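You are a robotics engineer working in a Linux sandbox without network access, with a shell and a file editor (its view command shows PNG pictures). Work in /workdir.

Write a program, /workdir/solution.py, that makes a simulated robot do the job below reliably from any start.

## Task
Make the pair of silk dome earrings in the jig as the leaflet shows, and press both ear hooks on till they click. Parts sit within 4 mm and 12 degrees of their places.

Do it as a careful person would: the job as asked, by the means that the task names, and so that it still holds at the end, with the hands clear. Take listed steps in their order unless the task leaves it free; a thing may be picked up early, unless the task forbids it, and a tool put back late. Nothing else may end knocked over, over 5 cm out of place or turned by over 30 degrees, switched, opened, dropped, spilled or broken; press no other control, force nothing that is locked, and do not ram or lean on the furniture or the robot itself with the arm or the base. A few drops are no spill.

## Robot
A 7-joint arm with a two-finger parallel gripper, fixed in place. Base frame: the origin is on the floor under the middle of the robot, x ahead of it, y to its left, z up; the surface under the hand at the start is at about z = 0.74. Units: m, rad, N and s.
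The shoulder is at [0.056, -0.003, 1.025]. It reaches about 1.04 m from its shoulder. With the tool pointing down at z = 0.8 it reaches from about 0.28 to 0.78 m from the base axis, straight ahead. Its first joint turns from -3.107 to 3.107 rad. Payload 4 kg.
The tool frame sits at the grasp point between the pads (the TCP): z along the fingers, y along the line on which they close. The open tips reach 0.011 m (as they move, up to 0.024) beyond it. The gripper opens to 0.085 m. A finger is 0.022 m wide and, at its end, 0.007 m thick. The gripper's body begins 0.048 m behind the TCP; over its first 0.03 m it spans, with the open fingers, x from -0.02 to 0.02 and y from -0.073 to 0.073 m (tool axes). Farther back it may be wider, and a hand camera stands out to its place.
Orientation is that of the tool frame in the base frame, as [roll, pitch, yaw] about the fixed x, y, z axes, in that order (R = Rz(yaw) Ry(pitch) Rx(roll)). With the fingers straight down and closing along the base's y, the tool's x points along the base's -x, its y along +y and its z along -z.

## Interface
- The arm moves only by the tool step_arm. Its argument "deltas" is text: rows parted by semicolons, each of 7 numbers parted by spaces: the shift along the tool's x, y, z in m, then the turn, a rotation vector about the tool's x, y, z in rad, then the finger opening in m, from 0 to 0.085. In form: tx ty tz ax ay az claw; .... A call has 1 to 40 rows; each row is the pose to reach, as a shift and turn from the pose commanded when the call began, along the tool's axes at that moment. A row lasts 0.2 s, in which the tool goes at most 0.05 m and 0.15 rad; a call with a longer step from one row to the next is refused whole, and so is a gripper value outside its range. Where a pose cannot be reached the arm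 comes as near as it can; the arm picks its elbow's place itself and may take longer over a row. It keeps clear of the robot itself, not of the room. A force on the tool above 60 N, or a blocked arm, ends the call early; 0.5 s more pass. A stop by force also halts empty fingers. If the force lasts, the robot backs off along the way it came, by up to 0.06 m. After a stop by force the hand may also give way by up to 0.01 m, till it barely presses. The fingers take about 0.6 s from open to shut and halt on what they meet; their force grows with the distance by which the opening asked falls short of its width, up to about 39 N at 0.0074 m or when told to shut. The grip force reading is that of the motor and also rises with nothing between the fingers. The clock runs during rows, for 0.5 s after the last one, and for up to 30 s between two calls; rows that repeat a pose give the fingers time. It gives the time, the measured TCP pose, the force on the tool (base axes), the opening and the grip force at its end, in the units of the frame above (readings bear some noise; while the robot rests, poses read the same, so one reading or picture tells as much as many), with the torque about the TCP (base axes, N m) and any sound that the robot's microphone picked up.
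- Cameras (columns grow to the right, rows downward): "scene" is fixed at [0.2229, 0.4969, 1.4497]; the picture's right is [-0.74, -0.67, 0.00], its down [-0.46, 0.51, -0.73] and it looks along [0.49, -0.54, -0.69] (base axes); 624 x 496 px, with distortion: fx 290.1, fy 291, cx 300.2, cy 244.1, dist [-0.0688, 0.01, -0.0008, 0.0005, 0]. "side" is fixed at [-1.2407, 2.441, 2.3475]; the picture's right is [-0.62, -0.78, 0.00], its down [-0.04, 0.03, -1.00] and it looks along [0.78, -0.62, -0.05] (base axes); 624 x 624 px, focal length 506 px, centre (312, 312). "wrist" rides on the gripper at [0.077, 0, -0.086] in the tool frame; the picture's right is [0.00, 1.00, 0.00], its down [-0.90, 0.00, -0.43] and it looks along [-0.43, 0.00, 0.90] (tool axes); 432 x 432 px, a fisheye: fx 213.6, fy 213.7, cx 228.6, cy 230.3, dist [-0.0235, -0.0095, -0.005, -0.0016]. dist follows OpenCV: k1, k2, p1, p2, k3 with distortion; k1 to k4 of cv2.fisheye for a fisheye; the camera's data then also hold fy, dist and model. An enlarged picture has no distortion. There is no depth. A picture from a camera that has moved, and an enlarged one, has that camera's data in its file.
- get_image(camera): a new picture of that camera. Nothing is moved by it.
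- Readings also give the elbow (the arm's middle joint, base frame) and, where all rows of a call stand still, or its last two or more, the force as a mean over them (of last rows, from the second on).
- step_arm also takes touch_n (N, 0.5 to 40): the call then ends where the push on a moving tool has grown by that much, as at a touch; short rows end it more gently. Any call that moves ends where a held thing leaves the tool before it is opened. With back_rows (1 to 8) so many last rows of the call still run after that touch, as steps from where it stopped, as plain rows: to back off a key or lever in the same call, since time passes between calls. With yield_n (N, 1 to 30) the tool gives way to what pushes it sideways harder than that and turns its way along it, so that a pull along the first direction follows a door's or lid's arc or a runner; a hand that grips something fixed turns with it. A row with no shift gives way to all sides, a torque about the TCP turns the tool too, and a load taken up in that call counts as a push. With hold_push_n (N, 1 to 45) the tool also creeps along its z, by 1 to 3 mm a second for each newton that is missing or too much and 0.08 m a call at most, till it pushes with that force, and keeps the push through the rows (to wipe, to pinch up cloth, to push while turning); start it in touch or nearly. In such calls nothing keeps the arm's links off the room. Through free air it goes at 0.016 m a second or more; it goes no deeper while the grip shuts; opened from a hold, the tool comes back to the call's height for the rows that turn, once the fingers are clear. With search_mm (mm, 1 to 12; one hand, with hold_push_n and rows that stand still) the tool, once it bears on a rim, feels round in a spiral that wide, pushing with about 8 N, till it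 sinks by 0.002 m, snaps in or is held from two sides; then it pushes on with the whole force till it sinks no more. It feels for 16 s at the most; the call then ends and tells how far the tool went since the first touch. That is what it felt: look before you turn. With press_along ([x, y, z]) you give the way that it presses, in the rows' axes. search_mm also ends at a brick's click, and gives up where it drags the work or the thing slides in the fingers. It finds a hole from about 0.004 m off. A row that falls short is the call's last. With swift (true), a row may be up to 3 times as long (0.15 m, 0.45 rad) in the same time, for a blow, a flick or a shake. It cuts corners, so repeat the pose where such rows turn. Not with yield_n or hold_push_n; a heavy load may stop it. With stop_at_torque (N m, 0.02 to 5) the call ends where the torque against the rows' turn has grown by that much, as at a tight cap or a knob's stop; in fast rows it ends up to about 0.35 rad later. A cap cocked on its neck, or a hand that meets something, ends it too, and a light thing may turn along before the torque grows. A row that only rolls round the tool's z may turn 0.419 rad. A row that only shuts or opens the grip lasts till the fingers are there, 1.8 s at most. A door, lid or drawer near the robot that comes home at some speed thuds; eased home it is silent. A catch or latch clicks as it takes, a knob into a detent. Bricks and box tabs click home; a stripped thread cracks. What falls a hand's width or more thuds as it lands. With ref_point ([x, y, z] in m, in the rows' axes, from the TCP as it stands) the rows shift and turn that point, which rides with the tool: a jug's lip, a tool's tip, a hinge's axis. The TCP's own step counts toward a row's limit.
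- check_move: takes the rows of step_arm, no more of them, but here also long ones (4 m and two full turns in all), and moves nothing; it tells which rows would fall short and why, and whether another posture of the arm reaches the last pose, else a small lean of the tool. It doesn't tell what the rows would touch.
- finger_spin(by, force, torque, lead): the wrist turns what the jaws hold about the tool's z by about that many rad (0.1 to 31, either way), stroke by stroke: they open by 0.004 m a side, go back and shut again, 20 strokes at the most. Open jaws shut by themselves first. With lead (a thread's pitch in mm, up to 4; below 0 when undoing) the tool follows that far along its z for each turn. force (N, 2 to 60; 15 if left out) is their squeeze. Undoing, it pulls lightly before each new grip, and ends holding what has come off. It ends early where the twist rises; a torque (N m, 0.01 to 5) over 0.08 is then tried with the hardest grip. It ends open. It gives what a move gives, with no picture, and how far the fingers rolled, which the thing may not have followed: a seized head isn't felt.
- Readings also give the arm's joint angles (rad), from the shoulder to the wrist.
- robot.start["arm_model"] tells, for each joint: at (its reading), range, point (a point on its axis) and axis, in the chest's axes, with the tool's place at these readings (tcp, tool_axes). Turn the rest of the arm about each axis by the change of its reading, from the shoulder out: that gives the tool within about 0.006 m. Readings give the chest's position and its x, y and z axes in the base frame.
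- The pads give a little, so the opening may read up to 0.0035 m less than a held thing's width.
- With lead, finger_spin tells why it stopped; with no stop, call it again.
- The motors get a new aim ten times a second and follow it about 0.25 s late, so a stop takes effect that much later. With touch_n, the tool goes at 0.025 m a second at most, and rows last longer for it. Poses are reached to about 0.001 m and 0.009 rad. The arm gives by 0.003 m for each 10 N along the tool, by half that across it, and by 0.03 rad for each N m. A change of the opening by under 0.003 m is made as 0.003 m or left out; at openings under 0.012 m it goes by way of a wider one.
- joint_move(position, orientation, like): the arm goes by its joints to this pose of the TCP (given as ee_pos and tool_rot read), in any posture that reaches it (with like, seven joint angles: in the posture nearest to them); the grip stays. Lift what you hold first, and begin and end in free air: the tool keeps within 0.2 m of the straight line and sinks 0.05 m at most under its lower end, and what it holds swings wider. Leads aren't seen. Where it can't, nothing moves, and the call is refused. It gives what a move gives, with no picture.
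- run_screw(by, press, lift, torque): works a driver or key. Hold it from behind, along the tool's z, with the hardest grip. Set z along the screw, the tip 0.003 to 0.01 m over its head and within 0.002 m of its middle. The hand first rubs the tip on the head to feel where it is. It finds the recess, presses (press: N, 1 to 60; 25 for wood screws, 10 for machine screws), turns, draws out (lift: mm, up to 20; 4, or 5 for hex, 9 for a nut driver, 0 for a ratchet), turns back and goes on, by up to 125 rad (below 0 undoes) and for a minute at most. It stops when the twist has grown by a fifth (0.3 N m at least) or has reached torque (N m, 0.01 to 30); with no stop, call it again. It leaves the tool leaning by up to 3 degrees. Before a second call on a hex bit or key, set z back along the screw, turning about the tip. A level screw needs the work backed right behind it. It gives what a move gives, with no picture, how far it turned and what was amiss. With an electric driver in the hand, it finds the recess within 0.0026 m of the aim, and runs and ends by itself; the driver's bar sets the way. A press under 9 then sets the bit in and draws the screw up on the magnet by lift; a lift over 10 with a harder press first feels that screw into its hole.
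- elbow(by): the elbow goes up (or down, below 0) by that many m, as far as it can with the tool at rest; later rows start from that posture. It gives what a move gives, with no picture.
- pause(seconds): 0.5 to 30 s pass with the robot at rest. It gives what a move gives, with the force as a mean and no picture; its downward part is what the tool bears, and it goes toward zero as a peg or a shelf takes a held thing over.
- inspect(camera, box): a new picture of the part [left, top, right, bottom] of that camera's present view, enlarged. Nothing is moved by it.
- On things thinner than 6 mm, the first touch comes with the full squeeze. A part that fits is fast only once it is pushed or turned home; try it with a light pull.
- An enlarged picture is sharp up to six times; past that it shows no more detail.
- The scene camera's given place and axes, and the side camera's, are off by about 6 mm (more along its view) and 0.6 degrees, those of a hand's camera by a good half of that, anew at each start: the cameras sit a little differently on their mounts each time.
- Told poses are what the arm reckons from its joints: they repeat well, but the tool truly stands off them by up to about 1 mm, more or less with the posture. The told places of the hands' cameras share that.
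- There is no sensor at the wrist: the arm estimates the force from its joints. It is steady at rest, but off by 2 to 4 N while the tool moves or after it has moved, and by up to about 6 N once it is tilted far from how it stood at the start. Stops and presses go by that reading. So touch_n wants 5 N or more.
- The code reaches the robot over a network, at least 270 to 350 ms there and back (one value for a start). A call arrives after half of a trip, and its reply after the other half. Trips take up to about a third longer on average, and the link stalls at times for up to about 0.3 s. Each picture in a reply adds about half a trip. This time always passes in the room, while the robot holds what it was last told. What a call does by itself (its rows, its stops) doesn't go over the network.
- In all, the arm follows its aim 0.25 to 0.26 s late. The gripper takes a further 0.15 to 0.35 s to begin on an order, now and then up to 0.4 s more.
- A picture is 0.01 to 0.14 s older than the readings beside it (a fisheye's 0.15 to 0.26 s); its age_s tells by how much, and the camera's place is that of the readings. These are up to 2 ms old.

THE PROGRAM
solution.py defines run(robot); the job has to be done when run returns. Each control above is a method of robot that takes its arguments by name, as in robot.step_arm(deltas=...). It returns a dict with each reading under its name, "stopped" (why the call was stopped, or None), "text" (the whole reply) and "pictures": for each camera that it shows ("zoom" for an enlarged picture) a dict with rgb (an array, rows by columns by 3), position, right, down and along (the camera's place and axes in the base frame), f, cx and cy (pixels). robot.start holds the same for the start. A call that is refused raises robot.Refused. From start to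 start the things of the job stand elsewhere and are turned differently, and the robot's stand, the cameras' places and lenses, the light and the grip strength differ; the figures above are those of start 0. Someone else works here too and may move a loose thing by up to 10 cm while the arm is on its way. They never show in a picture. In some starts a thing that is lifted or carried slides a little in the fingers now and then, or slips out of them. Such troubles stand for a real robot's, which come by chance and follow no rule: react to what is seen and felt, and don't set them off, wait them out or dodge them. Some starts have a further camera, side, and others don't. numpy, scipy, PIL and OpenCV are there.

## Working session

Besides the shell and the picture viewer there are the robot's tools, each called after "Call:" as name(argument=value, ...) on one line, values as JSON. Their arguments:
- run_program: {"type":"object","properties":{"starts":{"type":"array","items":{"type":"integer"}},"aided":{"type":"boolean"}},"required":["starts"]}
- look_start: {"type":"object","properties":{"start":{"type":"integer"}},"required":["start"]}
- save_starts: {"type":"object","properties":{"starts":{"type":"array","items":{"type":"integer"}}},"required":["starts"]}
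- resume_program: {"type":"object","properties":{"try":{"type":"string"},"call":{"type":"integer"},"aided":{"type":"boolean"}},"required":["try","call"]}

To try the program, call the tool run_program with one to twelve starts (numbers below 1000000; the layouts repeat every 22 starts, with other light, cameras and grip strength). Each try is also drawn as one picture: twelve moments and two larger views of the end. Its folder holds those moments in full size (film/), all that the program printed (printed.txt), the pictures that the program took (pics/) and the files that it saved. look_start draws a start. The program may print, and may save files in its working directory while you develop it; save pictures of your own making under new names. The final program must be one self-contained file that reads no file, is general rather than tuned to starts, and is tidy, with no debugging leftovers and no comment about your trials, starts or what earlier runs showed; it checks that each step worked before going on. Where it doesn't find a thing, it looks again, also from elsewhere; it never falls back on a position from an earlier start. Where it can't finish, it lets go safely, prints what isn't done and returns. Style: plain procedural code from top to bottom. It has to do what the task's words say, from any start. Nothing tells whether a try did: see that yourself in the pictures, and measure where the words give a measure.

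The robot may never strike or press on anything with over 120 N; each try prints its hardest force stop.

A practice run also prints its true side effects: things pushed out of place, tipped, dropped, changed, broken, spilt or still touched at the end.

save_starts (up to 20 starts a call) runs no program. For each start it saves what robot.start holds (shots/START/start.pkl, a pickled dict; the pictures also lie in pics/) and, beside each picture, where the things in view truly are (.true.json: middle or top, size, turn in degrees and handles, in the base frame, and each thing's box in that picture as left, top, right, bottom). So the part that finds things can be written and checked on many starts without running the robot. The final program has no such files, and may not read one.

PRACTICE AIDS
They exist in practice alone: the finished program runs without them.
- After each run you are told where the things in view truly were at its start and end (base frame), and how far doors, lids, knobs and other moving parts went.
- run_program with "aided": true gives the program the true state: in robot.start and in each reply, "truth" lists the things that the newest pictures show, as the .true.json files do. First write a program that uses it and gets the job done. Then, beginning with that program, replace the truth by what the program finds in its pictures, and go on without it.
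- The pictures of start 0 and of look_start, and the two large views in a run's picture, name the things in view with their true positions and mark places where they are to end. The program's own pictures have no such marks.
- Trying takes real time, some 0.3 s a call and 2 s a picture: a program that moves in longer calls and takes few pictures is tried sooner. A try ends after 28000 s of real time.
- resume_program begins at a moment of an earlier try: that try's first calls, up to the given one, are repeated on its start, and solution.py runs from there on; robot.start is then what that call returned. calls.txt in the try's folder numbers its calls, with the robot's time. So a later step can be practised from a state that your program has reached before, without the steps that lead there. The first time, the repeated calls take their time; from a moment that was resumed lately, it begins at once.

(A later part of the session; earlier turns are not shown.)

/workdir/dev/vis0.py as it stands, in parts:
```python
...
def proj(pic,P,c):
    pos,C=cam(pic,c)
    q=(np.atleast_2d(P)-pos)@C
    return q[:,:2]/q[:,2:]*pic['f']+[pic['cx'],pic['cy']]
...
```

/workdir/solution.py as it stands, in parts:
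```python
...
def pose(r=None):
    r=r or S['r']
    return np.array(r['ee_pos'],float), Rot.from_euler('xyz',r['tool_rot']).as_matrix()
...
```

View /tmp/m.png

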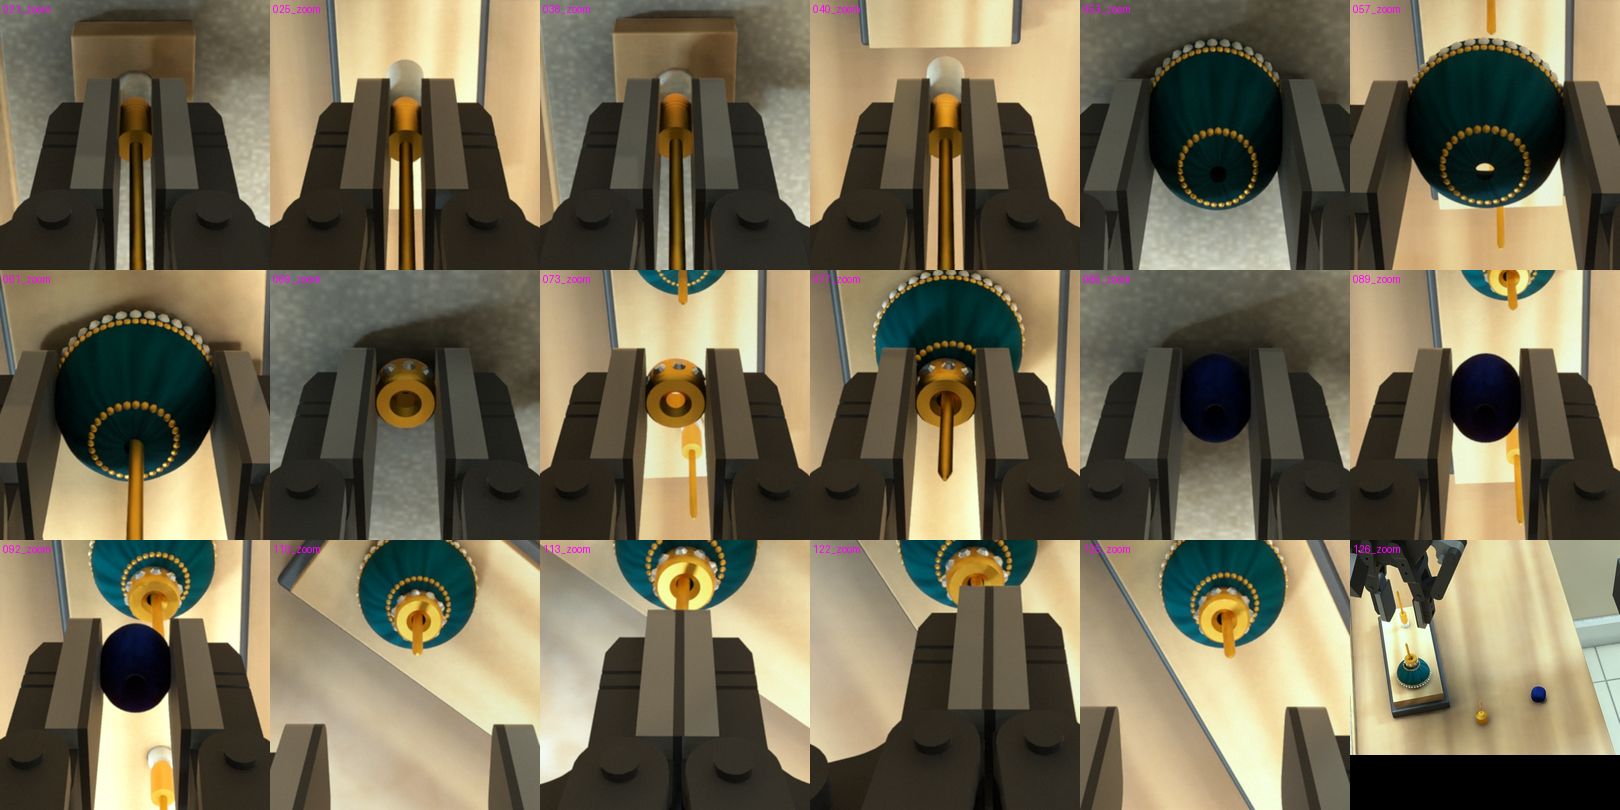

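```bash
cd /workdir
cat > /tmp/a.py <<'E'
exec(open('dev/vis0.py').read())
import json
def load(f):
    p=json.load(open(f+'.json')); p={k:(np.array(v) if isinstance(v,list) else v) for k,v in p.items()}; p['rgb']=np.array(Image.open(f+'.png').convert('RGB')); return p
def box(im,pic,p,R,lo,hi,col,s=2):
    P=np.array([[x,y,z] for x in (lo[0],hi[0]) for y in (lo[1],hi[1]) for z in (lo[2],hi[2])])@R.T+p
    u=proj(pic,P,np.zeros(6))*s
    for i in range(8):
        for b in (1,2,4):
            if not i&b: cv2.line(im,tuple(map(int,u[i])),tuple(map(int,u[i|b])),col,1)
out=[]
for f,az in (('089',90),('091',0)):
    pic=load(f'runs/005_start1/pics/{f}_zoom'); im=cv2.resize(pic['rgb'],None,fx=2,fy=2)
    R=Rot.from_euler('z',az,degrees=True).as_matrix()@np.diag([1.,-1,-1]); p=np.array([0.55,0,0.9])
    box(im,pic,p,R,(-.011,.0425,-.026),(.011,.0495,.011),(255,0,0))
    box(im,pic,p,R,(-.011,-.0495,-.026),(.011,-.0425,.011),(255,0,0))
    box(im,pic,p,R,(-.02,-.073,-.078),(.02,.073,-.048),(0,255,0))
    box(im,pic,p,R,(.066,-.013,-.113),(.099,.013,-.081),(255,0,255))
    box(im,pic,p,R,(-.062,-.025,-.125),(-.035,.025,-.08),(0,255,255))
    box(im,pic,p,R,(.03,-.047,-.18),(.078,.047,-.14),(255,255,0))
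    out.append(im[:500,:640])
Image.fromarray(np.hstack(out)).save('/tmp/m.png')
E
python3 /tmp/a.py; grep -ho '"name": "earring \(leaflet\|board\)[^}]*' shots/*/pics/*.true.json | cut -c18-110 | uniq | head -30
```

```text
board", "centre": [0.635, 0.025, 0.749], "size": [0.52, 0.24, 0.019], "yaw": -90.0, "tilt": 0
board", "centre": [0.635, -0.025, 0.749], "size": [0.52, 0.24, 0.019], "yaw": -90.0, "tilt": 
board", "centre": [0.635, 0.075, 0.749], "size": [0.52, 0.24, 0.019], "yaw": -90.0, "tilt": 0
board", "centre": [0.685, -0.025, 0.749], "size": [0.52, 0.24, 0.019], "yaw": -90.0, "tilt": 
board", "centre": [0.585, 0.075, 0.749], "size": [0.52, 0.24, 0.019], "yaw": -90.0, "tilt": 0
leaflet", "centre": [0.87, 0.039, 0.873], "size": [0.42, 0.193, 0.265], "yaw": -91.0, "tilt":
board", "centre": [0.585, 0.075, 0.749], "size": [0.52, 0.24, 0.019], "yaw": -90.0, "tilt": 0
leaflet", "centre": [0.87, 0.039, 0.873], "size": [0.42, 0.193, 0.265], "yaw": -91.0, "tilt":
board", "centre": [0.685, -0.075, 0.749], "size": [0.52, 0.24, 0.019], "yaw": -90.0, "tilt": 
board", "centre": [0.635, 0.025, 0.749], "size": [0.52, 0.24, 0.019], "yaw": -90.0, "tilt": 0
board", "centre": [0.685, -0.125, 0.749], "size": [0.52, 0.24, 0.019], "yaw": -90.0, "tilt": 
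```

View /tmp/m.png

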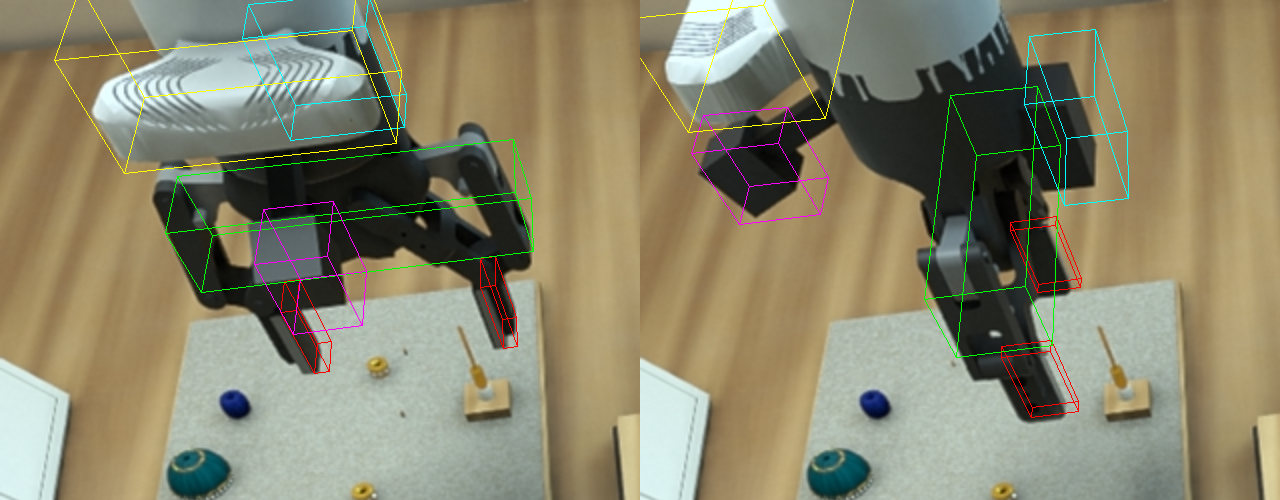

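```bash
cd /workdir; mkdir -p dev/src; cat > dev/src/10_head.py <<'E'
"""Makes the pair of silk dome earrings: pins, domes, spacers, beads and ear hooks, in that order.

Everything is found with the wrist camera. Parts are located by fitting their outlines to pairs of
enlarged pictures, grasps and paths are checked against a simple model of hand and table, and every
step is looked at before the next one begins.
"""
from types import SimpleNamespace

import cv2
import numpy as np
from scipy import ndimage
from scipy.optimize import least_squares
from scipy.spatial.transform import Rotation

MM = 0.001
UP = np.array([0.0, 0.0, 1.0])

S = SimpleNamespace()  # what is known of the robot and the table; filled in by run()


class Setback(Exception):
    """A step did not work out and has to be tried again."""


# ---------------------------------------------------------------- geometry

def unit(v):
    return np.asarray(v, float) / max(np.linalg.norm(v), 1e-12)


def turn(vector):
    return Rotation.from_rotvec(vector).as_matrix()


def turn_vector(R):
    return Rotation.from_matrix(R).as_rotvec()


def about_z(angle):
    c, s = np.cos(angle), np.sin(angle)
    return np.array([[c, -s, 0], [s, c, 0], [0, 0, 1]])


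def about_y(angle):
    c, s = np.cos(angle), np.sin(angle)
    return np.array([[c, 0, s], [0, 1, 0], [-s, 0, c]])


def wrap(angle):
    return (angle + np.pi) % (2 * np.pi) - np.pi


def heading(v):
    return np.arctan2(v[1], v[0])


def angle_between(a, b):
    return np.arctan2(np.linalg.norm(np.cross(a, b)), np.dot(a, b))


def shortest_turn(a, b):
    """Rotation vector that takes direction a to direction b."""
    axis = np.cross(a, b)
    if np.linalg.norm(axis) < 1e-9:
        axis = np.cross(a, [0.6, 0.8, 0.1])
    return unit(axis) * angle_between(a, b)


def flat_distance(a, b):
    return np.hypot(a[0] - b[0], a[1] - b[1])


def hand(side, tilt=0.0, roll=0.0):
    """Tool orientation with the camera towards heading `side`; a positive tilt lifts the camera."""
    return about_z(side) @ about_y(-tilt) @ turn([roll, 0, 0]) @ np.diag([1.0, -1.0, -1.0])

E
cat > dev/src/20_arm.py <<'E'

# ---------------------------------------------------------------- the arm and what it must not touch

def measure_arm(start):
    """Shoulder and link lengths, from the arm model."""
    model = start["arm_model"]
    points = np.array(model["point"])
    S.shoulder = np.array(start["chest position"]) + [points[0, 0], points[0, 1], points[1, 2]]
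    S.upper_arm = np.linalg.norm(points[3] - points[1])
    S.forearm = np.linalg.norm(points[5] - points[3])
    S.hand_length = np.linalg.norm(np.array(model["tcp"]) - points[5])


def wrist_reach(p, R):
    return p - S.hand_length * R[:, 2] - S.shoulder


def joints_for(p, R):
    """Joint angles of the elbow-up posture that comes nearest to a tool pose."""
    w, a, b = wrist_reach(p, R), S.upper_arm, S.forearm
    elbow = np.arccos(np.clip((w @ w - a * a - b * b) / (2 * a * b), -1, 1))
    lift = np.arctan2(np.hypot(w[0], w[1]), w[2]) - np.arctan2(b * np.sin(elbow), a + b * np.cos(elbow))
    M = (about_z(heading(w)) @ about_y(lift + elbow)).T @ R @ about_z(np.pi)
    return np.array([heading(w), lift, 0.0, elbow, -np.arctan2(M[1, 2], M[0, 2]),
                     np.arccos(np.clip(M[2, 2], -1, 1)), -np.arctan2(M[2, 1], -M[2, 0])])


def reachable(p, R, slack=0.0):
    """Whether the pose is well inside the arm's range; slack from 0 to 1 gives up the reserve."""
    q = joints_for(p, R)
    reach = np.linalg.norm(wrist_reach(p, R))
    return (0.29 - 0.02 * slack < reach < S.upper_arm + S.forearm - 0.022 + 0.012 * slack
            and abs(q[4]) < 1.7 + 0.5 * slack and 0.3 - 0.15 * slack < q[5] < 1.92 + 0.08 * slack
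            and abs(q[6]) < 2.8 + 0.15 * slack)


def tip_reach(opening):
    """How far the finger tips lie beyond the TCP; they swing on an arc."""
    return np.sqrt(0.0571 ** 2 - (opening / 2 - 0.0049) ** 2) - 0.0330


def grid(xs, ys, zs, radius):
    return [(x, y, z, radius) for x in xs for y in ys for z in zs]


def hand_spheres(opening):
    """The hand as spheres (x, y, z, radius) in the tool frame."""
    tip, half, spheres = tip_reach(opening), opening / 2, []
    for s in (1, -1):
        pad = s * (half + np.array([0, 0.0035, 0.007]))
        spheres += grid(np.linspace(-0.011, 0.011, 7), pad, [tip], 0)
        spheres += grid([-0.011, 0, 0.011], pad[::2], tip - np.array([0.004, 0.008, 0.014, 0.022]), 0)
        spheres += grid([-0.007, 0.007], [s * (half + 0.009)], tip - np.array([0.014, 0.024]), 0.006)
        spheres += grid([0], [s * (half + 0.014)], [tip - 0.04], 0.016)
        spheres += grid([0], [s * (0.04 + 0.3 * half)], [-0.045, -0.07], 0.02)
    spheres += grid([0], [0], [-0.09, -0.12], 0.043) + grid([0], [0], [-0.16, -0.21, -0.26, -0.31], 0.05)
    spheres += grid([0.082], [0], [-0.097], 0.022) + grid([0.058], [-0.028, 0, 0.028], [-0.16], 0.026)
    spheres += grid([-0.047], [-0.015, 0.015], [-0.095, -0.115], 0.017)
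    return np.array(spheres)


def solid(centre, half=(0, 0, 0), R=np.eye(3), radius=0.0):
    """An obstacle: a box with rounded edges."""
    return np.r_[centre, half, R.ravel(), radius]


def distances(points, solids):
    """Distance of every point from every solid."""
    solids = np.asarray(solids)
    axes = solids[:, 6:15].reshape(-1, 3, 3)
    q = np.abs((points[None] - solids[:, None, :3]) @ axes) - solids[:, None, 3:6]
    return np.linalg.norm(np.maximum(q, 0), axis=2) + np.minimum(q.max(axis=2), 0) - solids[:, 15:]


def clearance(p, R, spheres, solids):
    return (distances(spheres[:, :3] @ R.T + p, solids) - spheres[:, 3]).min()


def moving_spheres():
    """The hand together with what it holds."""
    spheres = hand_spheres(S.width)
    if S.held is not None:
        load = KINDS[S.held.kind].spheres
        spheres = np.vstack([spheres, np.c_[load[:, :3] @ S.held.R.T + S.held.c, load[:, 3]]])
    return spheres


# ---------------------------------------------------------------- moving

def note(reply):
    S.p = np.array(reply["ee_pos"], float)
    S.R = Rotation.from_euler("xyz", reply["tool_rot"]).as_matrix()
    S.width = reply["grip_width"]
    return reply


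def lean_and_side(R):
    lean = shortest_turn(-UP, R[:, 2])
    return lean, heading(turn(-lean) @ R[:, 0])


def wrist_swing(p0, R0, p1, R1):
    """The turn about the vertical between two poses that keeps the last joint inside its range."""
    q = joints_for(p1, R1) - joints_for(p0, R0)
    return q[0] + q[6] + wrap(lean_and_side(R1)[1] - lean_and_side(R0)[1] - q[0] - q[6])


def line(p0, R0, p1, R1, step):
    """Poses on the straight way to a goal, at most `step` apart."""
    (lean0, side0), (lean1, _) = lean_and_side(R0), lean_and_side(R1)
    swing = wrist_swing(p0, R0, p1, R1)
    count = max(np.linalg.norm(p1 - p0) / step, (abs(swing) + np.linalg.norm(lean1 - lean0)) / 0.14, 1)
    return [(p0 + f * (p1 - p0), turn(lean0 + f * (lean1 - lean0)) @ hand(side0 + f * swing))
            for f in np.linspace(0, 1, int(np.ceil(count)) + 1)[1:]]


def glide(p=None, R=None, step=0.04, rest=0, **options):
    """Moves straight to a pose and returns the last reply."""
    p0, R0 = S.p, S.R
    poses = line(p0, R0, p0 if p is None else p, R0 if R is None else R, step)
    poses += poses[-1:] * rest
    for first in range(0, len(poses), 40):
        batch = poses[first:first + 40]
        rows = [np.r_[R0.T @ (a - p0), turn_vector(R0.T @ b), S.opening] for a, b in batch]
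        text = "; ".join(" ".join(f"{v:.5f}" for v in row) for row in rows)
        reply = note(S.robot.step_arm(deltas=text, **options))
        p0, R0 = batch[-1]
        if reply["stopped"]:
            break
    return reply


def set_fingers(opening):
    S.opening = float(np.clip(opening, 0, 0.085))
    return glide(rest=2)


def swing_to(p, R):
    """Goes to a pose in free air by the joints, into the elbow-up posture."""
    note(S.robot.joint_move(position=p.tolist(), orientation=Rotation.from_matrix(R).as_euler("xyz").tolist(),
                            like=joints_for(p, R).tolist()))


def within_reach(p, R):
    """The point, drawn towards the robot or pushed away from it until the arm reaches it."""
    for _ in range(40):
        w = wrist_reach(p, R)
        if 0.31 < np.linalg.norm(w) < S.upper_arm + S.forearm - 0.025:
            break
        p = p + 0.005 * unit([w[0], w[1], 0]) * (1 if np.linalg.norm(w) < 0.5 else -1)
    return p


def routes(p0, R0, p1, R1):
    """Ways to a pose as lists of waypoints, the most direct first."""
    yield [(p1, R1)]
    low = max(p0[2], p1[2])
    for z in (low, low + 0.025, low + 0.06, low + 0.11):
        rise = (within_reach(np.r_[p0[:2], z], R0), R0)
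        over = (within_reach(np.r_[p1[:2], z], R1), R1)
        yield [rise, over, (p1, R1)]
        hub = np.array([0.5, (p0[1] + p1[1]) / 4, max(z, S.table_z + 0.17)])
        yield [rise, (hub, hand(lean_and_side(R0)[1] + wrist_swing(p0, R0, p1, R1) / 2)), over, (p1, R1)]


def travel(p, R, rest=0):
    """Goes to a pose by the most direct way that is free."""
    spheres, solids = moving_spheres(), obstacles()
    margin = min(0.012, clearance(S.p, S.R, spheres, solids) - 0.002, clearance(p, R, spheres, solids) - 0.002)
    for route in routes(S.p, S.R, p, R):
        poses = [pose for a, b in zip([(S.p, S.R)] + route, route) for pose in line(*a, *b, 0.008)]
        if all(reachable(*pose, slack=1) and clearance(*pose, spheres, solids) > margin for pose in poses[1:]):
            break
    else:
        raise Setback("there is no free way")
    for index, (goal, orientation) in enumerate(route):
        last = index == len(route) - 1
        if not last and np.linalg.norm(goal - S.p) < 0.002 and np.allclose(orientation, S.R, atol=0.02):
            continue
        reply = glide(goal, orientation, 0.045 if S.held is None else 0.03, rest if last else 0)
        check_hold()
        if reply["stopped"] or np.linalg.norm(S.p - goal) > 0.01:
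            raise Setback("the arm did not arrive")

E
cat > dev/src/30_camera.py <<'E'

# ---------------------------------------------------------------- taking pictures

def camera_axes(picture):
    axes = np.column_stack([picture["right"], picture["down"], picture["along"]])
    return Rotation.from_matrix(axes).as_matrix()


def measure_camera(start):
    """The wrist camera's lens and its told place on the hand."""
    picture = start["pictures"]["wrist"]
    S.lens = picture
    S.mount_p = S.R.T @ (np.array(picture["position"]) - S.p)
    S.mount_R = S.R.T @ camera_axes(picture)
    S.mount_error = np.zeros(6)


def camera_pose(view, error=None):
    """Place and axes of the camera for a view, corrected for the error of its mount."""
    error = S.mount_error if error is None else error
    axes = view.R @ S.mount_R
    return view.p + view.R @ S.mount_p + axes @ error[:3], axes @ turn(error[3:])


def project(view, points, error=None):
    position, axes = camera_pose(view, error)
    q = (np.atleast_2d(points) - position) @ axes
    lens = view.lens
    if lens.get("model") != "fisheye":
        return q[:, :2] / q[:, 2:] * lens["f"] + [lens["cx"], lens["cy"]]
    radius = np.maximum(np.hypot(q[:, 0], q[:, 1]), 1e-9)
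    angle = np.arctan2(radius, q[:, 2])
    bent = angle * np.polyval(list(lens["dist"])[::-1] + [1], angle ** 2)
    return q[:, :2] * (bent / radius)[:, None] * [lens["f"], lens["fy"]] + [lens["cx"], lens["cy"]]


def ray(view, pixel):
    """Origin and direction of the line of sight through a pixel of an enlarged view."""
    position, axes = camera_pose(view)
    lens = view.lens
    return position, unit(axes @ [pixel[0] - lens["cx"], pixel[1] - lens["cy"], lens["f"]])


def pixels_per_metre(view, point):
    position, axes = camera_pose(view)
    return view.lens["f"] / ((point - position) @ axes[:, 2])


def as_view(picture):
    """A picture with the tool pose it was taken from, which is also the newest known pose."""
    S.R = camera_axes(picture) @ S.mount_R.T
    S.p = np.array(picture["position"]) - S.R @ S.mount_p
    return SimpleNamespace(lens=picture, rgb=picture["rgb"].astype(np.float32), p=S.p, R=S.R,
                           width=S.width, maps={})


def wide_view():
    return as_view(S.robot.get_image(camera="wrist")["pictures"]["wrist"])


def close_view(target, radius):
    """An enlarged picture of what lies within `radius` of a point."""
    here = SimpleNamespace(lens=S.lens, p=S.p, R=S.R)
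    half = np.clip(1.05 * S.lens["f"] * radius / np.linalg.norm(target - camera_pose(here)[0]), 36, 130)
    size = np.array(S.lens["rgb"].shape[1::-1])
    centre = np.clip(project(here, target)[0], half, size - half)
    box = [int(v) for v in np.r_[centre - half, centre + half]]
    return as_view(S.robot.inspect(camera="wrist", box=box)["pictures"]["zoom"])


def viewpoints(target, R, distance):
    """Two free tool positions from which the target is seen past the fingers, or None."""
    spheres, solids, found = moving_spheres(), obstacles(), []
    for side in (0.4, -0.4):
        sight = R @ unit([-0.36, side, 1])
        for d in np.arange(distance, distance + 0.11, 0.015):
            p = target - d * sight - R @ S.mount_p
            if reachable(p, R) and clearance(p, R, spheres, solids) > 0.02:
                found.append(p)
                break
        else:
            return None
    return sorted(found, key=lambda p: np.linalg.norm(p - S.p))


def effort(p, R):
    """How much the hand has to turn to get to a pose."""
    return abs(wrist_swing(S.p, S.R, p, R)) + angle_between(S.R[:, 2], R[:, 2])


def stereo_views(target, radius, distance=0.17, orientations=None):
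    """Two enlarged pictures of a point from different sides."""
    if orientations is None:
        sides = np.r_[lean_and_side(S.R)[1], np.radians(np.arange(-180, 180, 30))]
        orientations = sorted((hand(side, tilt) for side in sides for tilt in (0, 0.3, 0.55)),
                              key=lambda R: effort(target, R) + 5 * angle_between(R[:, 2], -UP))
    for R in orientations:
        places = viewpoints(target, R, distance)
        if places:
            views = []
            for p in places:
                travel(p, R, rest=3)
                views.append(close_view(target, radius))
            return views
    raise Setback("there is no place to look from")

E
cat > dev/collect.py <<'E'
import pickle, time
KINDS={}
def check_hold(): pass
def obstacles(): return S.solids
def run(robot):
    S.robot=robot; note(robot.start); S.opening=0.085; S.held=None; S.table_z=0.74
    measure_arm(robot.start); measure_camera(robot.start)
    truth={}
    class Tap:
        def __getattr__(self,n):
            f=getattr(robot,n)
            def g(**k):
                r=f(**k)
                for t in r.get('truth',[]): truth[(t['name'],round(t['centre'][0],2),round(t['centre'][1],2))]=t
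                return r
            return g
    S.robot=Tap()
    out=dict(start={k:v for k,v in robot.start.items() if k!='pictures'},lens={k:v for k,v in S.lens.items()},looks=[])
    def keep(v): return dict(lens=v.lens,p=v.p,R=v.R,width=v.width)
    try:
        S.solids=[solid([0.7,0,0.64],[1,1,0.1])]
        swing_to(np.array([0.47,0,1.03]),hand(0,0.25))
        glide(rest=1)
        out['high']=keep(wide_view())
        S.robot.get_image(camera='scene')
        pins=[t for t in truth.values() if 'pin' in t['name']]
        bd=[t for t in truth.values() if 'earring board' in t['name']]
        b=np.array(bd[0]['centre']) if bd else np.mean([t['centre'] for t in pins],0)+[0.085,0,0]
        S.solids.append(solid([b[0],b[1],0.74],[0.13,0.27,0.011]))
        lean=about_y(0.467)
        S.solids.append(solid(np.array([b[0]+0.16,b[1],0.74])+lean@[0.05,0,0.15],[0.05,0.28,0.15],lean))
        for t in pins: S.solids.append(solid(t['centre'],[0,0,0.03],radius=0.006))
        out['survey']=[]
        for i,x in enumerate((-0.24,-0.07,0.1)):
            for y in (-0.22,0,0.22)[::(-1)**i]:
                R=hand(0,0.15 if i==2 else 0)
                p=within_reach(np.array([b[0]+x,b[1]+y,0.97])-R@S.mount_p,R)
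                travel(p,R,rest=2); out['survey'].append(keep(wide_view()))
        things=[t for t in truth.values() if 'board' not in t['name'] and 'leaflet' not in t['name'] and t['centre'][2]>0.7]
        seen=[]
        for t in sorted(things,key=lambda t:t['centre'][1]):
            if any(np.linalg.norm(np.array(t['centre'])-c)<0.005 for c in seen): continue
            c=np.array(t['centre']); seen.append(c)
            try:
                vs=stereo_views(c,0.1,0.22) if 'jig' in t['name'] else stereo_views(c,0.042)
                out['looks'].append((t,[keep(v) for v in vs]))
            except Setback as e: print(t,e)
        c=np.array([t for t in truth.values() if 'pin' in t['name']][0]['centre']); out['cal']=[]; out['calpin']=c
        for side,tilt in ((-2.1,0),(-0.9,0.45),(0.3,-0.3),(1.5,0.45),(2.1,0)):
            try: out['cal']+=[keep(v) for v in stereo_views(c,0.035,0.16,[hand(heading(c)+side,tilt)])]
            except Setback as e: print('cal',side,e)
    finally:
        out['truth']=list(truth.values())
        pickle.dump(out,open('data.pkl','wb'))
        print(len(out['looks']),len(out.get('cal',[])))
E
cat dev/src/10_head.py dev/src/20_arm.py dev/src/30_camera.py dev/collect.py > solution.py
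```

```text
(no output)
```

Call:
run_program(starts=[0,3,8], aided=true)

```text
start 0: the program ran to its end; ended at 136 s after 90 calls; force stops 0; side effects: none; picture: runs/010_start0/film.png
truly, at the start (base frame, m): earring jig middle [0.557, -0.009, 0.761], turned 22.0 degrees; pearl drop pin middle [0.6, 0.11, 0.783], turned -90.0 degrees; silk dome middle [0.787, -0.206, 0.761], turned -74.0 degrees; pearl drop pin middle [0.6, -0.16, 0.783], turned -90.0 degrees; silk dome middle [0.777, -0.115, 0.761], turned 40.0 degrees; silk bead middle [0.686, -0.15, 0.758], turned -19.0 degrees
truly, at the end (base frame, m): earring jig middle [0.557, -0.009, 0.761], turned 22.0 degrees; pearl drop pin middle [0.6, 0.11, 0.783], turned -90.0 degrees; silk dome middle [0.787, -0.206, 0.761], turned -74.0 degrees; stone spacer middle [0.757, 0.19, 0.755], turned 70.0 degrees; silk bead middle [0.772, -0.058, 0.758], turned 173.0 degrees; silk dome middle [0.777, -0.115, 0.761], turned 40.0 degrees; stone spacer middle [0.721, -0.104, 0.755], turned -145.0 degrees; ear hook middle [0.743, -0.174, 0.757], turned 29.0 degrees; ear hook middle [0.71, 0.083, 0.757], turned 119.0 degrees; earring board middle [0.685, -0.025, 0.749], turned -90.0 degrees; earring leaflet middle [0.932, -0.076, 0.873], turned -88.0 degrees
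11 10

start 3: the program ran to its end; ended at 135 s after 88 calls; force stops 0; side effects: none; picture: runs/010_start3/film.png
truly, at the start (base frame, m): earring jig middle [0.556, -0.033, 0.761], turned -126.0 degrees; pearl drop pin middle [0.6, 0.11, 0.783], turned -90.0 degrees; silk dome middle [0.744, 0.189, 0.761], turned -85.0 degrees; stone spacer middle [0.827, 0.17, 0.744], turned -70.0 degrees; silk bead middle [0.795, 0.189, 0.758], turned -172.0 degrees; pearl drop pin middle [0.6, -0.16, 0.783], turned -90.0 degrees; silk dome middle [0.71, -0.015, 0.761], turned -113.0 degrees; stone spacer middle [0.662, 0.065, 0.755], turned -76.0 degrees; silk bead middle [0.739, -0.091, 0.758], turned 163.0 degrees; ear hook middle [0.78, 0.059, 0.757], turned 105.0 degrees; ear hook middle [0.791, -0.05, 0.757], turned 60.0 degrees; earring board middle [0.685, -0.025, 0.749], turned -90.0 degrees
truly, at the end (base frame, m): earring jig middle [0.556, -0.033, 0.761], turned -126.0 degrees; pearl drop pin middle [0.6, 0.11, 0.783], turned -90.0 degrees; silk dome middle [0.744, 0.189, 0.761], turned -85.0 degrees; stone spacer middle [0.827, 0.17, 0.744], turned -70.0 degrees; silk bead middle [0.795, 0.189, 0.758], turned -172.0 degrees; pearl drop pin middle [0.6, -0.16, 0.783], turned -90.0 degrees; silk dome middle [0.71, -0.015, 0.761], turned -113.0 degrees; stone spacer middle [0.662, 0.065, 0.755], turned -76.0 degrees; silk bead middle [0.739, -0.091, 0.758], turned 163.0 degrees; ear hook middle [0.78, 0.059, 0.757], turned 105.0 degrees; ear hook middle [0.791, -0.05, 0.757], turned 60.0 degrees; earring board middle [0.685, -0.025, 0.749], turned -90.0 degrees; earring leaflet middle [0.959, 0.06, 0.873], turned -95.0 degrees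; peacock lamp board middle [0.74, -0.025, 0.461], turned -90.0 degrees
11 10

start 8: the program ran to its end; ended at 128 s after 90 calls; force stops 0; side effects: none; picture: runs/010_start8/film.png
truly, at the start (base frame, m): earring jig middle [0.511, 0.052, 0.761], turned 85.0 degrees; pearl drop pin middle [0.55, 0.16, 0.783], turned -90.0 degrees; silk dome middle [0.63, -0.025, 0.761], turned 174.0 degrees; stone spacer middle [0.61, -0.101, 0.755], turned -78.0 degrees; silk bead middle [0.685, 0.132, 0.758], turned 115.0 degrees; pearl drop pin middle [0.55, -0.11, 0.783], turned -90.0 degrees; silk dome middle [0.697, -0.141, 0.761], turned 89.0 degrees; stone spacer middle [0.697, 0.002, 0.755], turned -139.0 degrees; silk bead middle [0.723, -0.096, 0.758], turned -19.0 degrees; ear hook middle [0.769, -0.131, 0.748], turned 39.0 degrees; earring board middle [0.635, 0.025, 0.749], turned -90.0 degrees
truly, at the end (base frame, m): earring jig middle [0.511, 0.052, 0.761], turned 85.0 degrees; pearl drop pin middle [0.55, 0.16, 0.783], turned -90.0 degrees; silk dome middle [0.63, -0.025, 0.761], turned 174.0 degrees; stone spacer middle [0.61, -0.101, 0.755], turned -78.0 degrees; silk bead middle [0.685, 0.132, 0.758], turned 115.0 degrees; pearl drop pin middle [0.55, -0.11, 0.783], turned -90.0 degrees; silk dome middle [0.697, -0.141, 0.761], turned 89.0 degrees; stone spacer middle [0.697, 0.002, 0.755], turned -139.0 degrees; silk bead middle [0.723, -0.096, 0.758], turned -19.0 degrees; ear hook middle [0.731, 0.139, 0.757], turned 5.0 degrees; ear hook middle [0.769, -0.131, 0.748], turned 39.0 degrees; earring board middle [0.635, 0.025, 0.749], turned -90.0 degrees; earring leaflet middle [0.912, 0.031, 0.873], turned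 -86.0 degrees
11 10
```

```bash
cd /workdir; ls -d runs/*; df -h . | tail -1
```

```text
runs/002_start0
runs/003_start1
runs/004_start1
runs/005_start1
runs/006_start1
runs/007_start1
runs/008_start1
runs/009_start1
runs/010_start0
runs/010_start3
runs/010_start8
/dev/vda        252G  1.6G   80G   2% /
```

```bash
cd /workdir && ls && ls dev dev/src runs && cat dev/src/10_head.py dev/src/20_arm.py
```

```text
dev
pics
runs
shots
solution.py
start0
dev:
base0.py
base1.py
collect.py
mont.py
src
vis0.py

dev/src:
10_head.py
20_arm.py
30_camera.py

runs:
002_start0
003_start1
004_start1
005_start1
006_start1
007_start1
008_start1
009_start1
010_start0
010_start3
010_start8
"""Makes the pair of silk dome earrings: pins, domes, spacers, beads and ear hooks, in that order.

Everything is found with the wrist camera. Parts are located by fitting their outlines to pairs of
enlarged pictures, grasps and paths are checked against a simple model of hand and table, and every
step is looked at before the next one begins.
"""
from types import SimpleNamespace

import cv2
import numpy as np
from scipy import ndimage
from scipy.optimize import least_squares
from scipy.spatial.transform import Rotation

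MM = 0.001
UP = np.array([0.0, 0.0, 1.0])

S = SimpleNamespace()  # what is known of the robot and the table; filled in by run()


class Setback(Exception):
    """A step did not work out and has to be tried again."""


# ---------------------------------------------------------------- geometry

def unit(v):
    return np.asarray(v, float) / max(np.linalg.norm(v), 1e-12)


def turn(vector):
    return Rotation.from_rotvec(vector).as_matrix()


def turn_vector(R):
    return Rotation.from_matrix(R).as_rotvec()


def about_z(angle):
    c, s = np.cos(angle), np.sin(angle)
    return np.array([[c, -s, 0], [s, c, 0], [0, 0, 1]])


def about_y(angle):
    c, s = np.cos(angle), np.sin(angle)
    return np.array([[c, 0, s], [0, 1, 0], [-s, 0, c]])


def wrap(angle):
    return (angle + np.pi) % (2 * np.pi) - np.pi


def heading(v):
    return np.arctan2(v[1], v[0])


def angle_between(a, b):
    return np.arctan2(np.linalg.norm(np.cross(a, b)), np.dot(a, b))


def shortest_turn(a, b):
    """Rotation vector that takes direction a to direction b."""
    axis = np.cross(a, b)
    if np.linalg.norm(axis) < 1e-9:
        axis = np.cross(a, [0.6, 0.8, 0.1])
    return unit(axis) * angle_between(a, b)


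def flat_distance(a, b):
    return np.hypot(a[0] - b[0], a[1] - b[1])


def hand(side, tilt=0.0, roll=0.0):
    """Tool orientation with the camera towards heading `side`; a positive tilt lifts the camera."""
    return about_z(side) @ about_y(-tilt) @ turn([roll, 0, 0]) @ np.diag([1.0, -1.0, -1.0])


# ---------------------------------------------------------------- the arm and what it must not touch

def measure_arm(start):
    """Shoulder and link lengths, from the arm model."""
    model = start["arm_model"]
    points = np.array(model["point"])
    S.shoulder = np.array(start["chest position"]) + [points[0, 0], points[0, 1], points[1, 2]]
    S.upper_arm = np.linalg.norm(points[3] - points[1])
    S.forearm = np.linalg.norm(points[5] - points[3])
    S.hand_length = np.linalg.norm(np.array(model["tcp"]) - points[5])


def wrist_reach(p, R):
    return p - S.hand_length * R[:, 2] - S.shoulder


def joints_for(p, R):
    """Joint angles of the elbow-up posture that comes nearest to a tool pose."""
    w, a, b = wrist_reach(p, R), S.upper_arm, S.forearm
    elbow = np.arccos(np.clip((w @ w - a * a - b * b) / (2 * a * b), -1, 1))
    lift = np.arctan2(np.hypot(w[0], w[1]), w[2]) - np.arctan2(b * np.sin(elbow), a + b * np.cos(elbow))
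    M = (about_z(heading(w)) @ about_y(lift + elbow)).T @ R @ about_z(np.pi)
    return np.array([heading(w), lift, 0.0, elbow, -np.arctan2(M[1, 2], M[0, 2]),
                     np.arccos(np.clip(M[2, 2], -1, 1)), -np.arctan2(M[2, 1], -M[2, 0])])


def reachable(p, R, slack=0.0):
    """Whether the pose is well inside the arm's range; slack from 0 to 1 gives up the reserve."""
    q = joints_for(p, R)
    reach = np.linalg.norm(wrist_reach(p, R))
    return (0.29 - 0.02 * slack < reach < S.upper_arm + S.forearm - 0.022 + 0.012 * slack
            and abs(q[4]) < 1.7 + 0.5 * slack and 0.3 - 0.15 * slack < q[5] < 1.92 + 0.08 * slack
            and abs(q[6]) < 2.8 + 0.15 * slack)


def tip_reach(opening):
    """How far the finger tips lie beyond the TCP; they swing on an arc."""
    return np.sqrt(0.0571 ** 2 - (opening / 2 - 0.0049) ** 2) - 0.0330


def grid(xs, ys, zs, radius):
    return [(x, y, z, radius) for x in xs for y in ys for z in zs]


def hand_spheres(opening):
    """The hand as spheres (x, y, z, radius) in the tool frame."""
    tip, half, spheres = tip_reach(opening), opening / 2, []
    for s in (1, -1):
        pad = s * (half + np.array([0, 0.0035, 0.007]))
        spheres += grid(np.linspace(-0.011, 0.011, 7), pad, [tip], 0)
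        spheres += grid([-0.011, 0, 0.011], pad[::2], tip - np.array([0.004, 0.008, 0.014, 0.022]), 0)
        spheres += grid([-0.007, 0.007], [s * (half + 0.009)], tip - np.array([0.014, 0.024]), 0.006)
        spheres += grid([0], [s * (half + 0.014)], [tip - 0.04], 0.016)
        spheres += grid([0], [s * (0.04 + 0.3 * half)], [-0.045, -0.07], 0.02)
    spheres += grid([0], [0], [-0.09, -0.12], 0.043) + grid([0], [0], [-0.16, -0.21, -0.26, -0.31], 0.05)
    spheres += grid([0.082], [0], [-0.097], 0.022) + grid([0.058], [-0.028, 0, 0.028], [-0.16], 0.026)
    spheres += grid([-0.047], [-0.015, 0.015], [-0.095, -0.115], 0.017)
    return np.array(spheres)


def solid(centre, half=(0, 0, 0), R=np.eye(3), radius=0.0):
    """An obstacle: a box with rounded edges."""
    return np.r_[centre, half, R.ravel(), radius]


def distances(points, solids):
    """Distance of every point from every solid."""
    solids = np.asarray(solids)
    axes = solids[:, 6:15].reshape(-1, 3, 3)
    q = np.abs((points[None] - solids[:, None, :3]) @ axes) - solids[:, None, 3:6]
    return np.linalg.norm(np.maximum(q, 0), axis=2) + np.minimum(q.max(axis=2), 0) - solids[:, 15:]


def clearance(p, R, spheres, solids):
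    return (distances(spheres[:, :3] @ R.T + p, solids) - spheres[:, 3]).min()


def moving_spheres():
    """The hand together with what it holds."""
    spheres = hand_spheres(S.width)
    if S.held is not None:
        load = KINDS[S.held.kind].spheres
        spheres = np.vstack([spheres, np.c_[load[:, :3] @ S.held.R.T + S.held.c, load[:, 3]]])
    return spheres


# ---------------------------------------------------------------- moving

def note(reply):
    S.p = np.array(reply["ee_pos"], float)
    S.R = Rotation.from_euler("xyz", reply["tool_rot"]).as_matrix()
    S.width = reply["grip_width"]
    return reply


def lean_and_side(R):
    lean = shortest_turn(-UP, R[:, 2])
    return lean, heading(turn(-lean) @ R[:, 0])


def wrist_swing(p0, R0, p1, R1):
    """The turn about the vertical between two poses that keeps the last joint inside its range."""
    q = joints_for(p1, R1) - joints_for(p0, R0)
    return q[0] + q[6] + wrap(lean_and_side(R1)[1] - lean_and_side(R0)[1] - q[0] - q[6])


def line(p0, R0, p1, R1, step):
    """Poses on the straight way to a goal, at most `step` apart."""
    (lean0, side0), (lean1, _) = lean_and_side(R0), lean_and_side(R1)
    swing = wrist_swing(p0, R0, p1, R1)
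    count = max(np.linalg.norm(p1 - p0) / step, (abs(swing) + np.linalg.norm(lean1 - lean0)) / 0.14, 1)
    return [(p0 + f * (p1 - p0), turn(lean0 + f * (lean1 - lean0)) @ hand(side0 + f * swing))
            for f in np.linspace(0, 1, int(np.ceil(count)) + 1)[1:]]


def glide(p=None, R=None, step=0.04, rest=0, **options):
    """Moves straight to a pose and returns the last reply."""
    p0, R0 = S.p, S.R
    poses = line(p0, R0, p0 if p is None else p, R0 if R is None else R, step)
    poses += poses[-1:] * rest
    for first in range(0, len(poses), 40):
        batch = poses[first:first + 40]
        rows = [np.r_[R0.T @ (a - p0), turn_vector(R0.T @ b), S.opening] for a, b in batch]
        text = "; ".join(" ".join(f"{v:.5f}" for v in row) for row in rows)
        reply = note(S.robot.step_arm(deltas=text, **options))
        p0, R0 = batch[-1]
        if reply["stopped"]:
            break
    return reply


def set_fingers(opening):
    S.opening = float(np.clip(opening, 0, 0.085))
    return glide(rest=2)


def swing_to(p, R):
    """Goes to a pose in free air by the joints, into the elbow-up posture."""
    note(S.robot.joint_move(position=p.tolist(), orientation=Rotation.from_matrix(R).as_euler("xyz").tolist(),
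                            like=joints_for(p, R).tolist()))


def within_reach(p, R):
    """The point, drawn towards the robot or pushed away from it until the arm reaches it."""
    for _ in range(40):
        w = wrist_reach(p, R)
        if 0.31 < np.linalg.norm(w) < S.upper_arm + S.forearm - 0.025:
            break
        p = p + 0.005 * unit([w[0], w[1], 0]) * (1 if np.linalg.norm(w) < 0.5 else -1)
    return p


def routes(p0, R0, p1, R1):
    """Ways to a pose as lists of waypoints, the most direct first."""
    yield [(p1, R1)]
    low = max(p0[2], p1[2])
    for z in (low, low + 0.025, low + 0.06, low + 0.11):
        rise = (within_reach(np.r_[p0[:2], z], R0), R0)
        over = (within_reach(np.r_[p1[:2], z], R1), R1)
        yield [rise, over, (p1, R1)]
        hub = np.array([0.5, (p0[1] + p1[1]) / 4, max(z, S.table_z + 0.17)])
        yield [rise, (hub, hand(lean_and_side(R0)[1] + wrist_swing(p0, R0, p1, R1) / 2)), over, (p1, R1)]


def travel(p, R, rest=0):
    """Goes to a pose by the most direct way that is free."""
    spheres, solids = moving_spheres(), obstacles()
    margin = min(0.012, clearance(S.p, S.R, spheres, solids) - 0.002, clearance(p, R, spheres, solids) - 0.002)
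    for route in routes(S.p, S.R, p, R):
        poses = [pose for a, b in zip([(S.p, S.R)] + route, route) for pose in line(*a, *b, 0.008)]
        if all(reachable(*pose, slack=1) and clearance(*pose, spheres, solids) > margin for pose in poses[1:]):
            break
    else:
        raise Setback("there is no free way")
    for index, (goal, orientation) in enumerate(route):
        last = index == len(route) - 1
        if not last and np.linalg.norm(goal - S.p) < 0.002 and np.allclose(orientation, S.R, atol=0.02):
            continue
        reply = glide(goal, orientation, 0.045 if S.held is None else 0.03, rest if last else 0)
        check_hold()
        if reply["stopped"] or np.linalg.norm(S.p - goal) > 0.01:
            raise Setback("the arm did not arrive")
```

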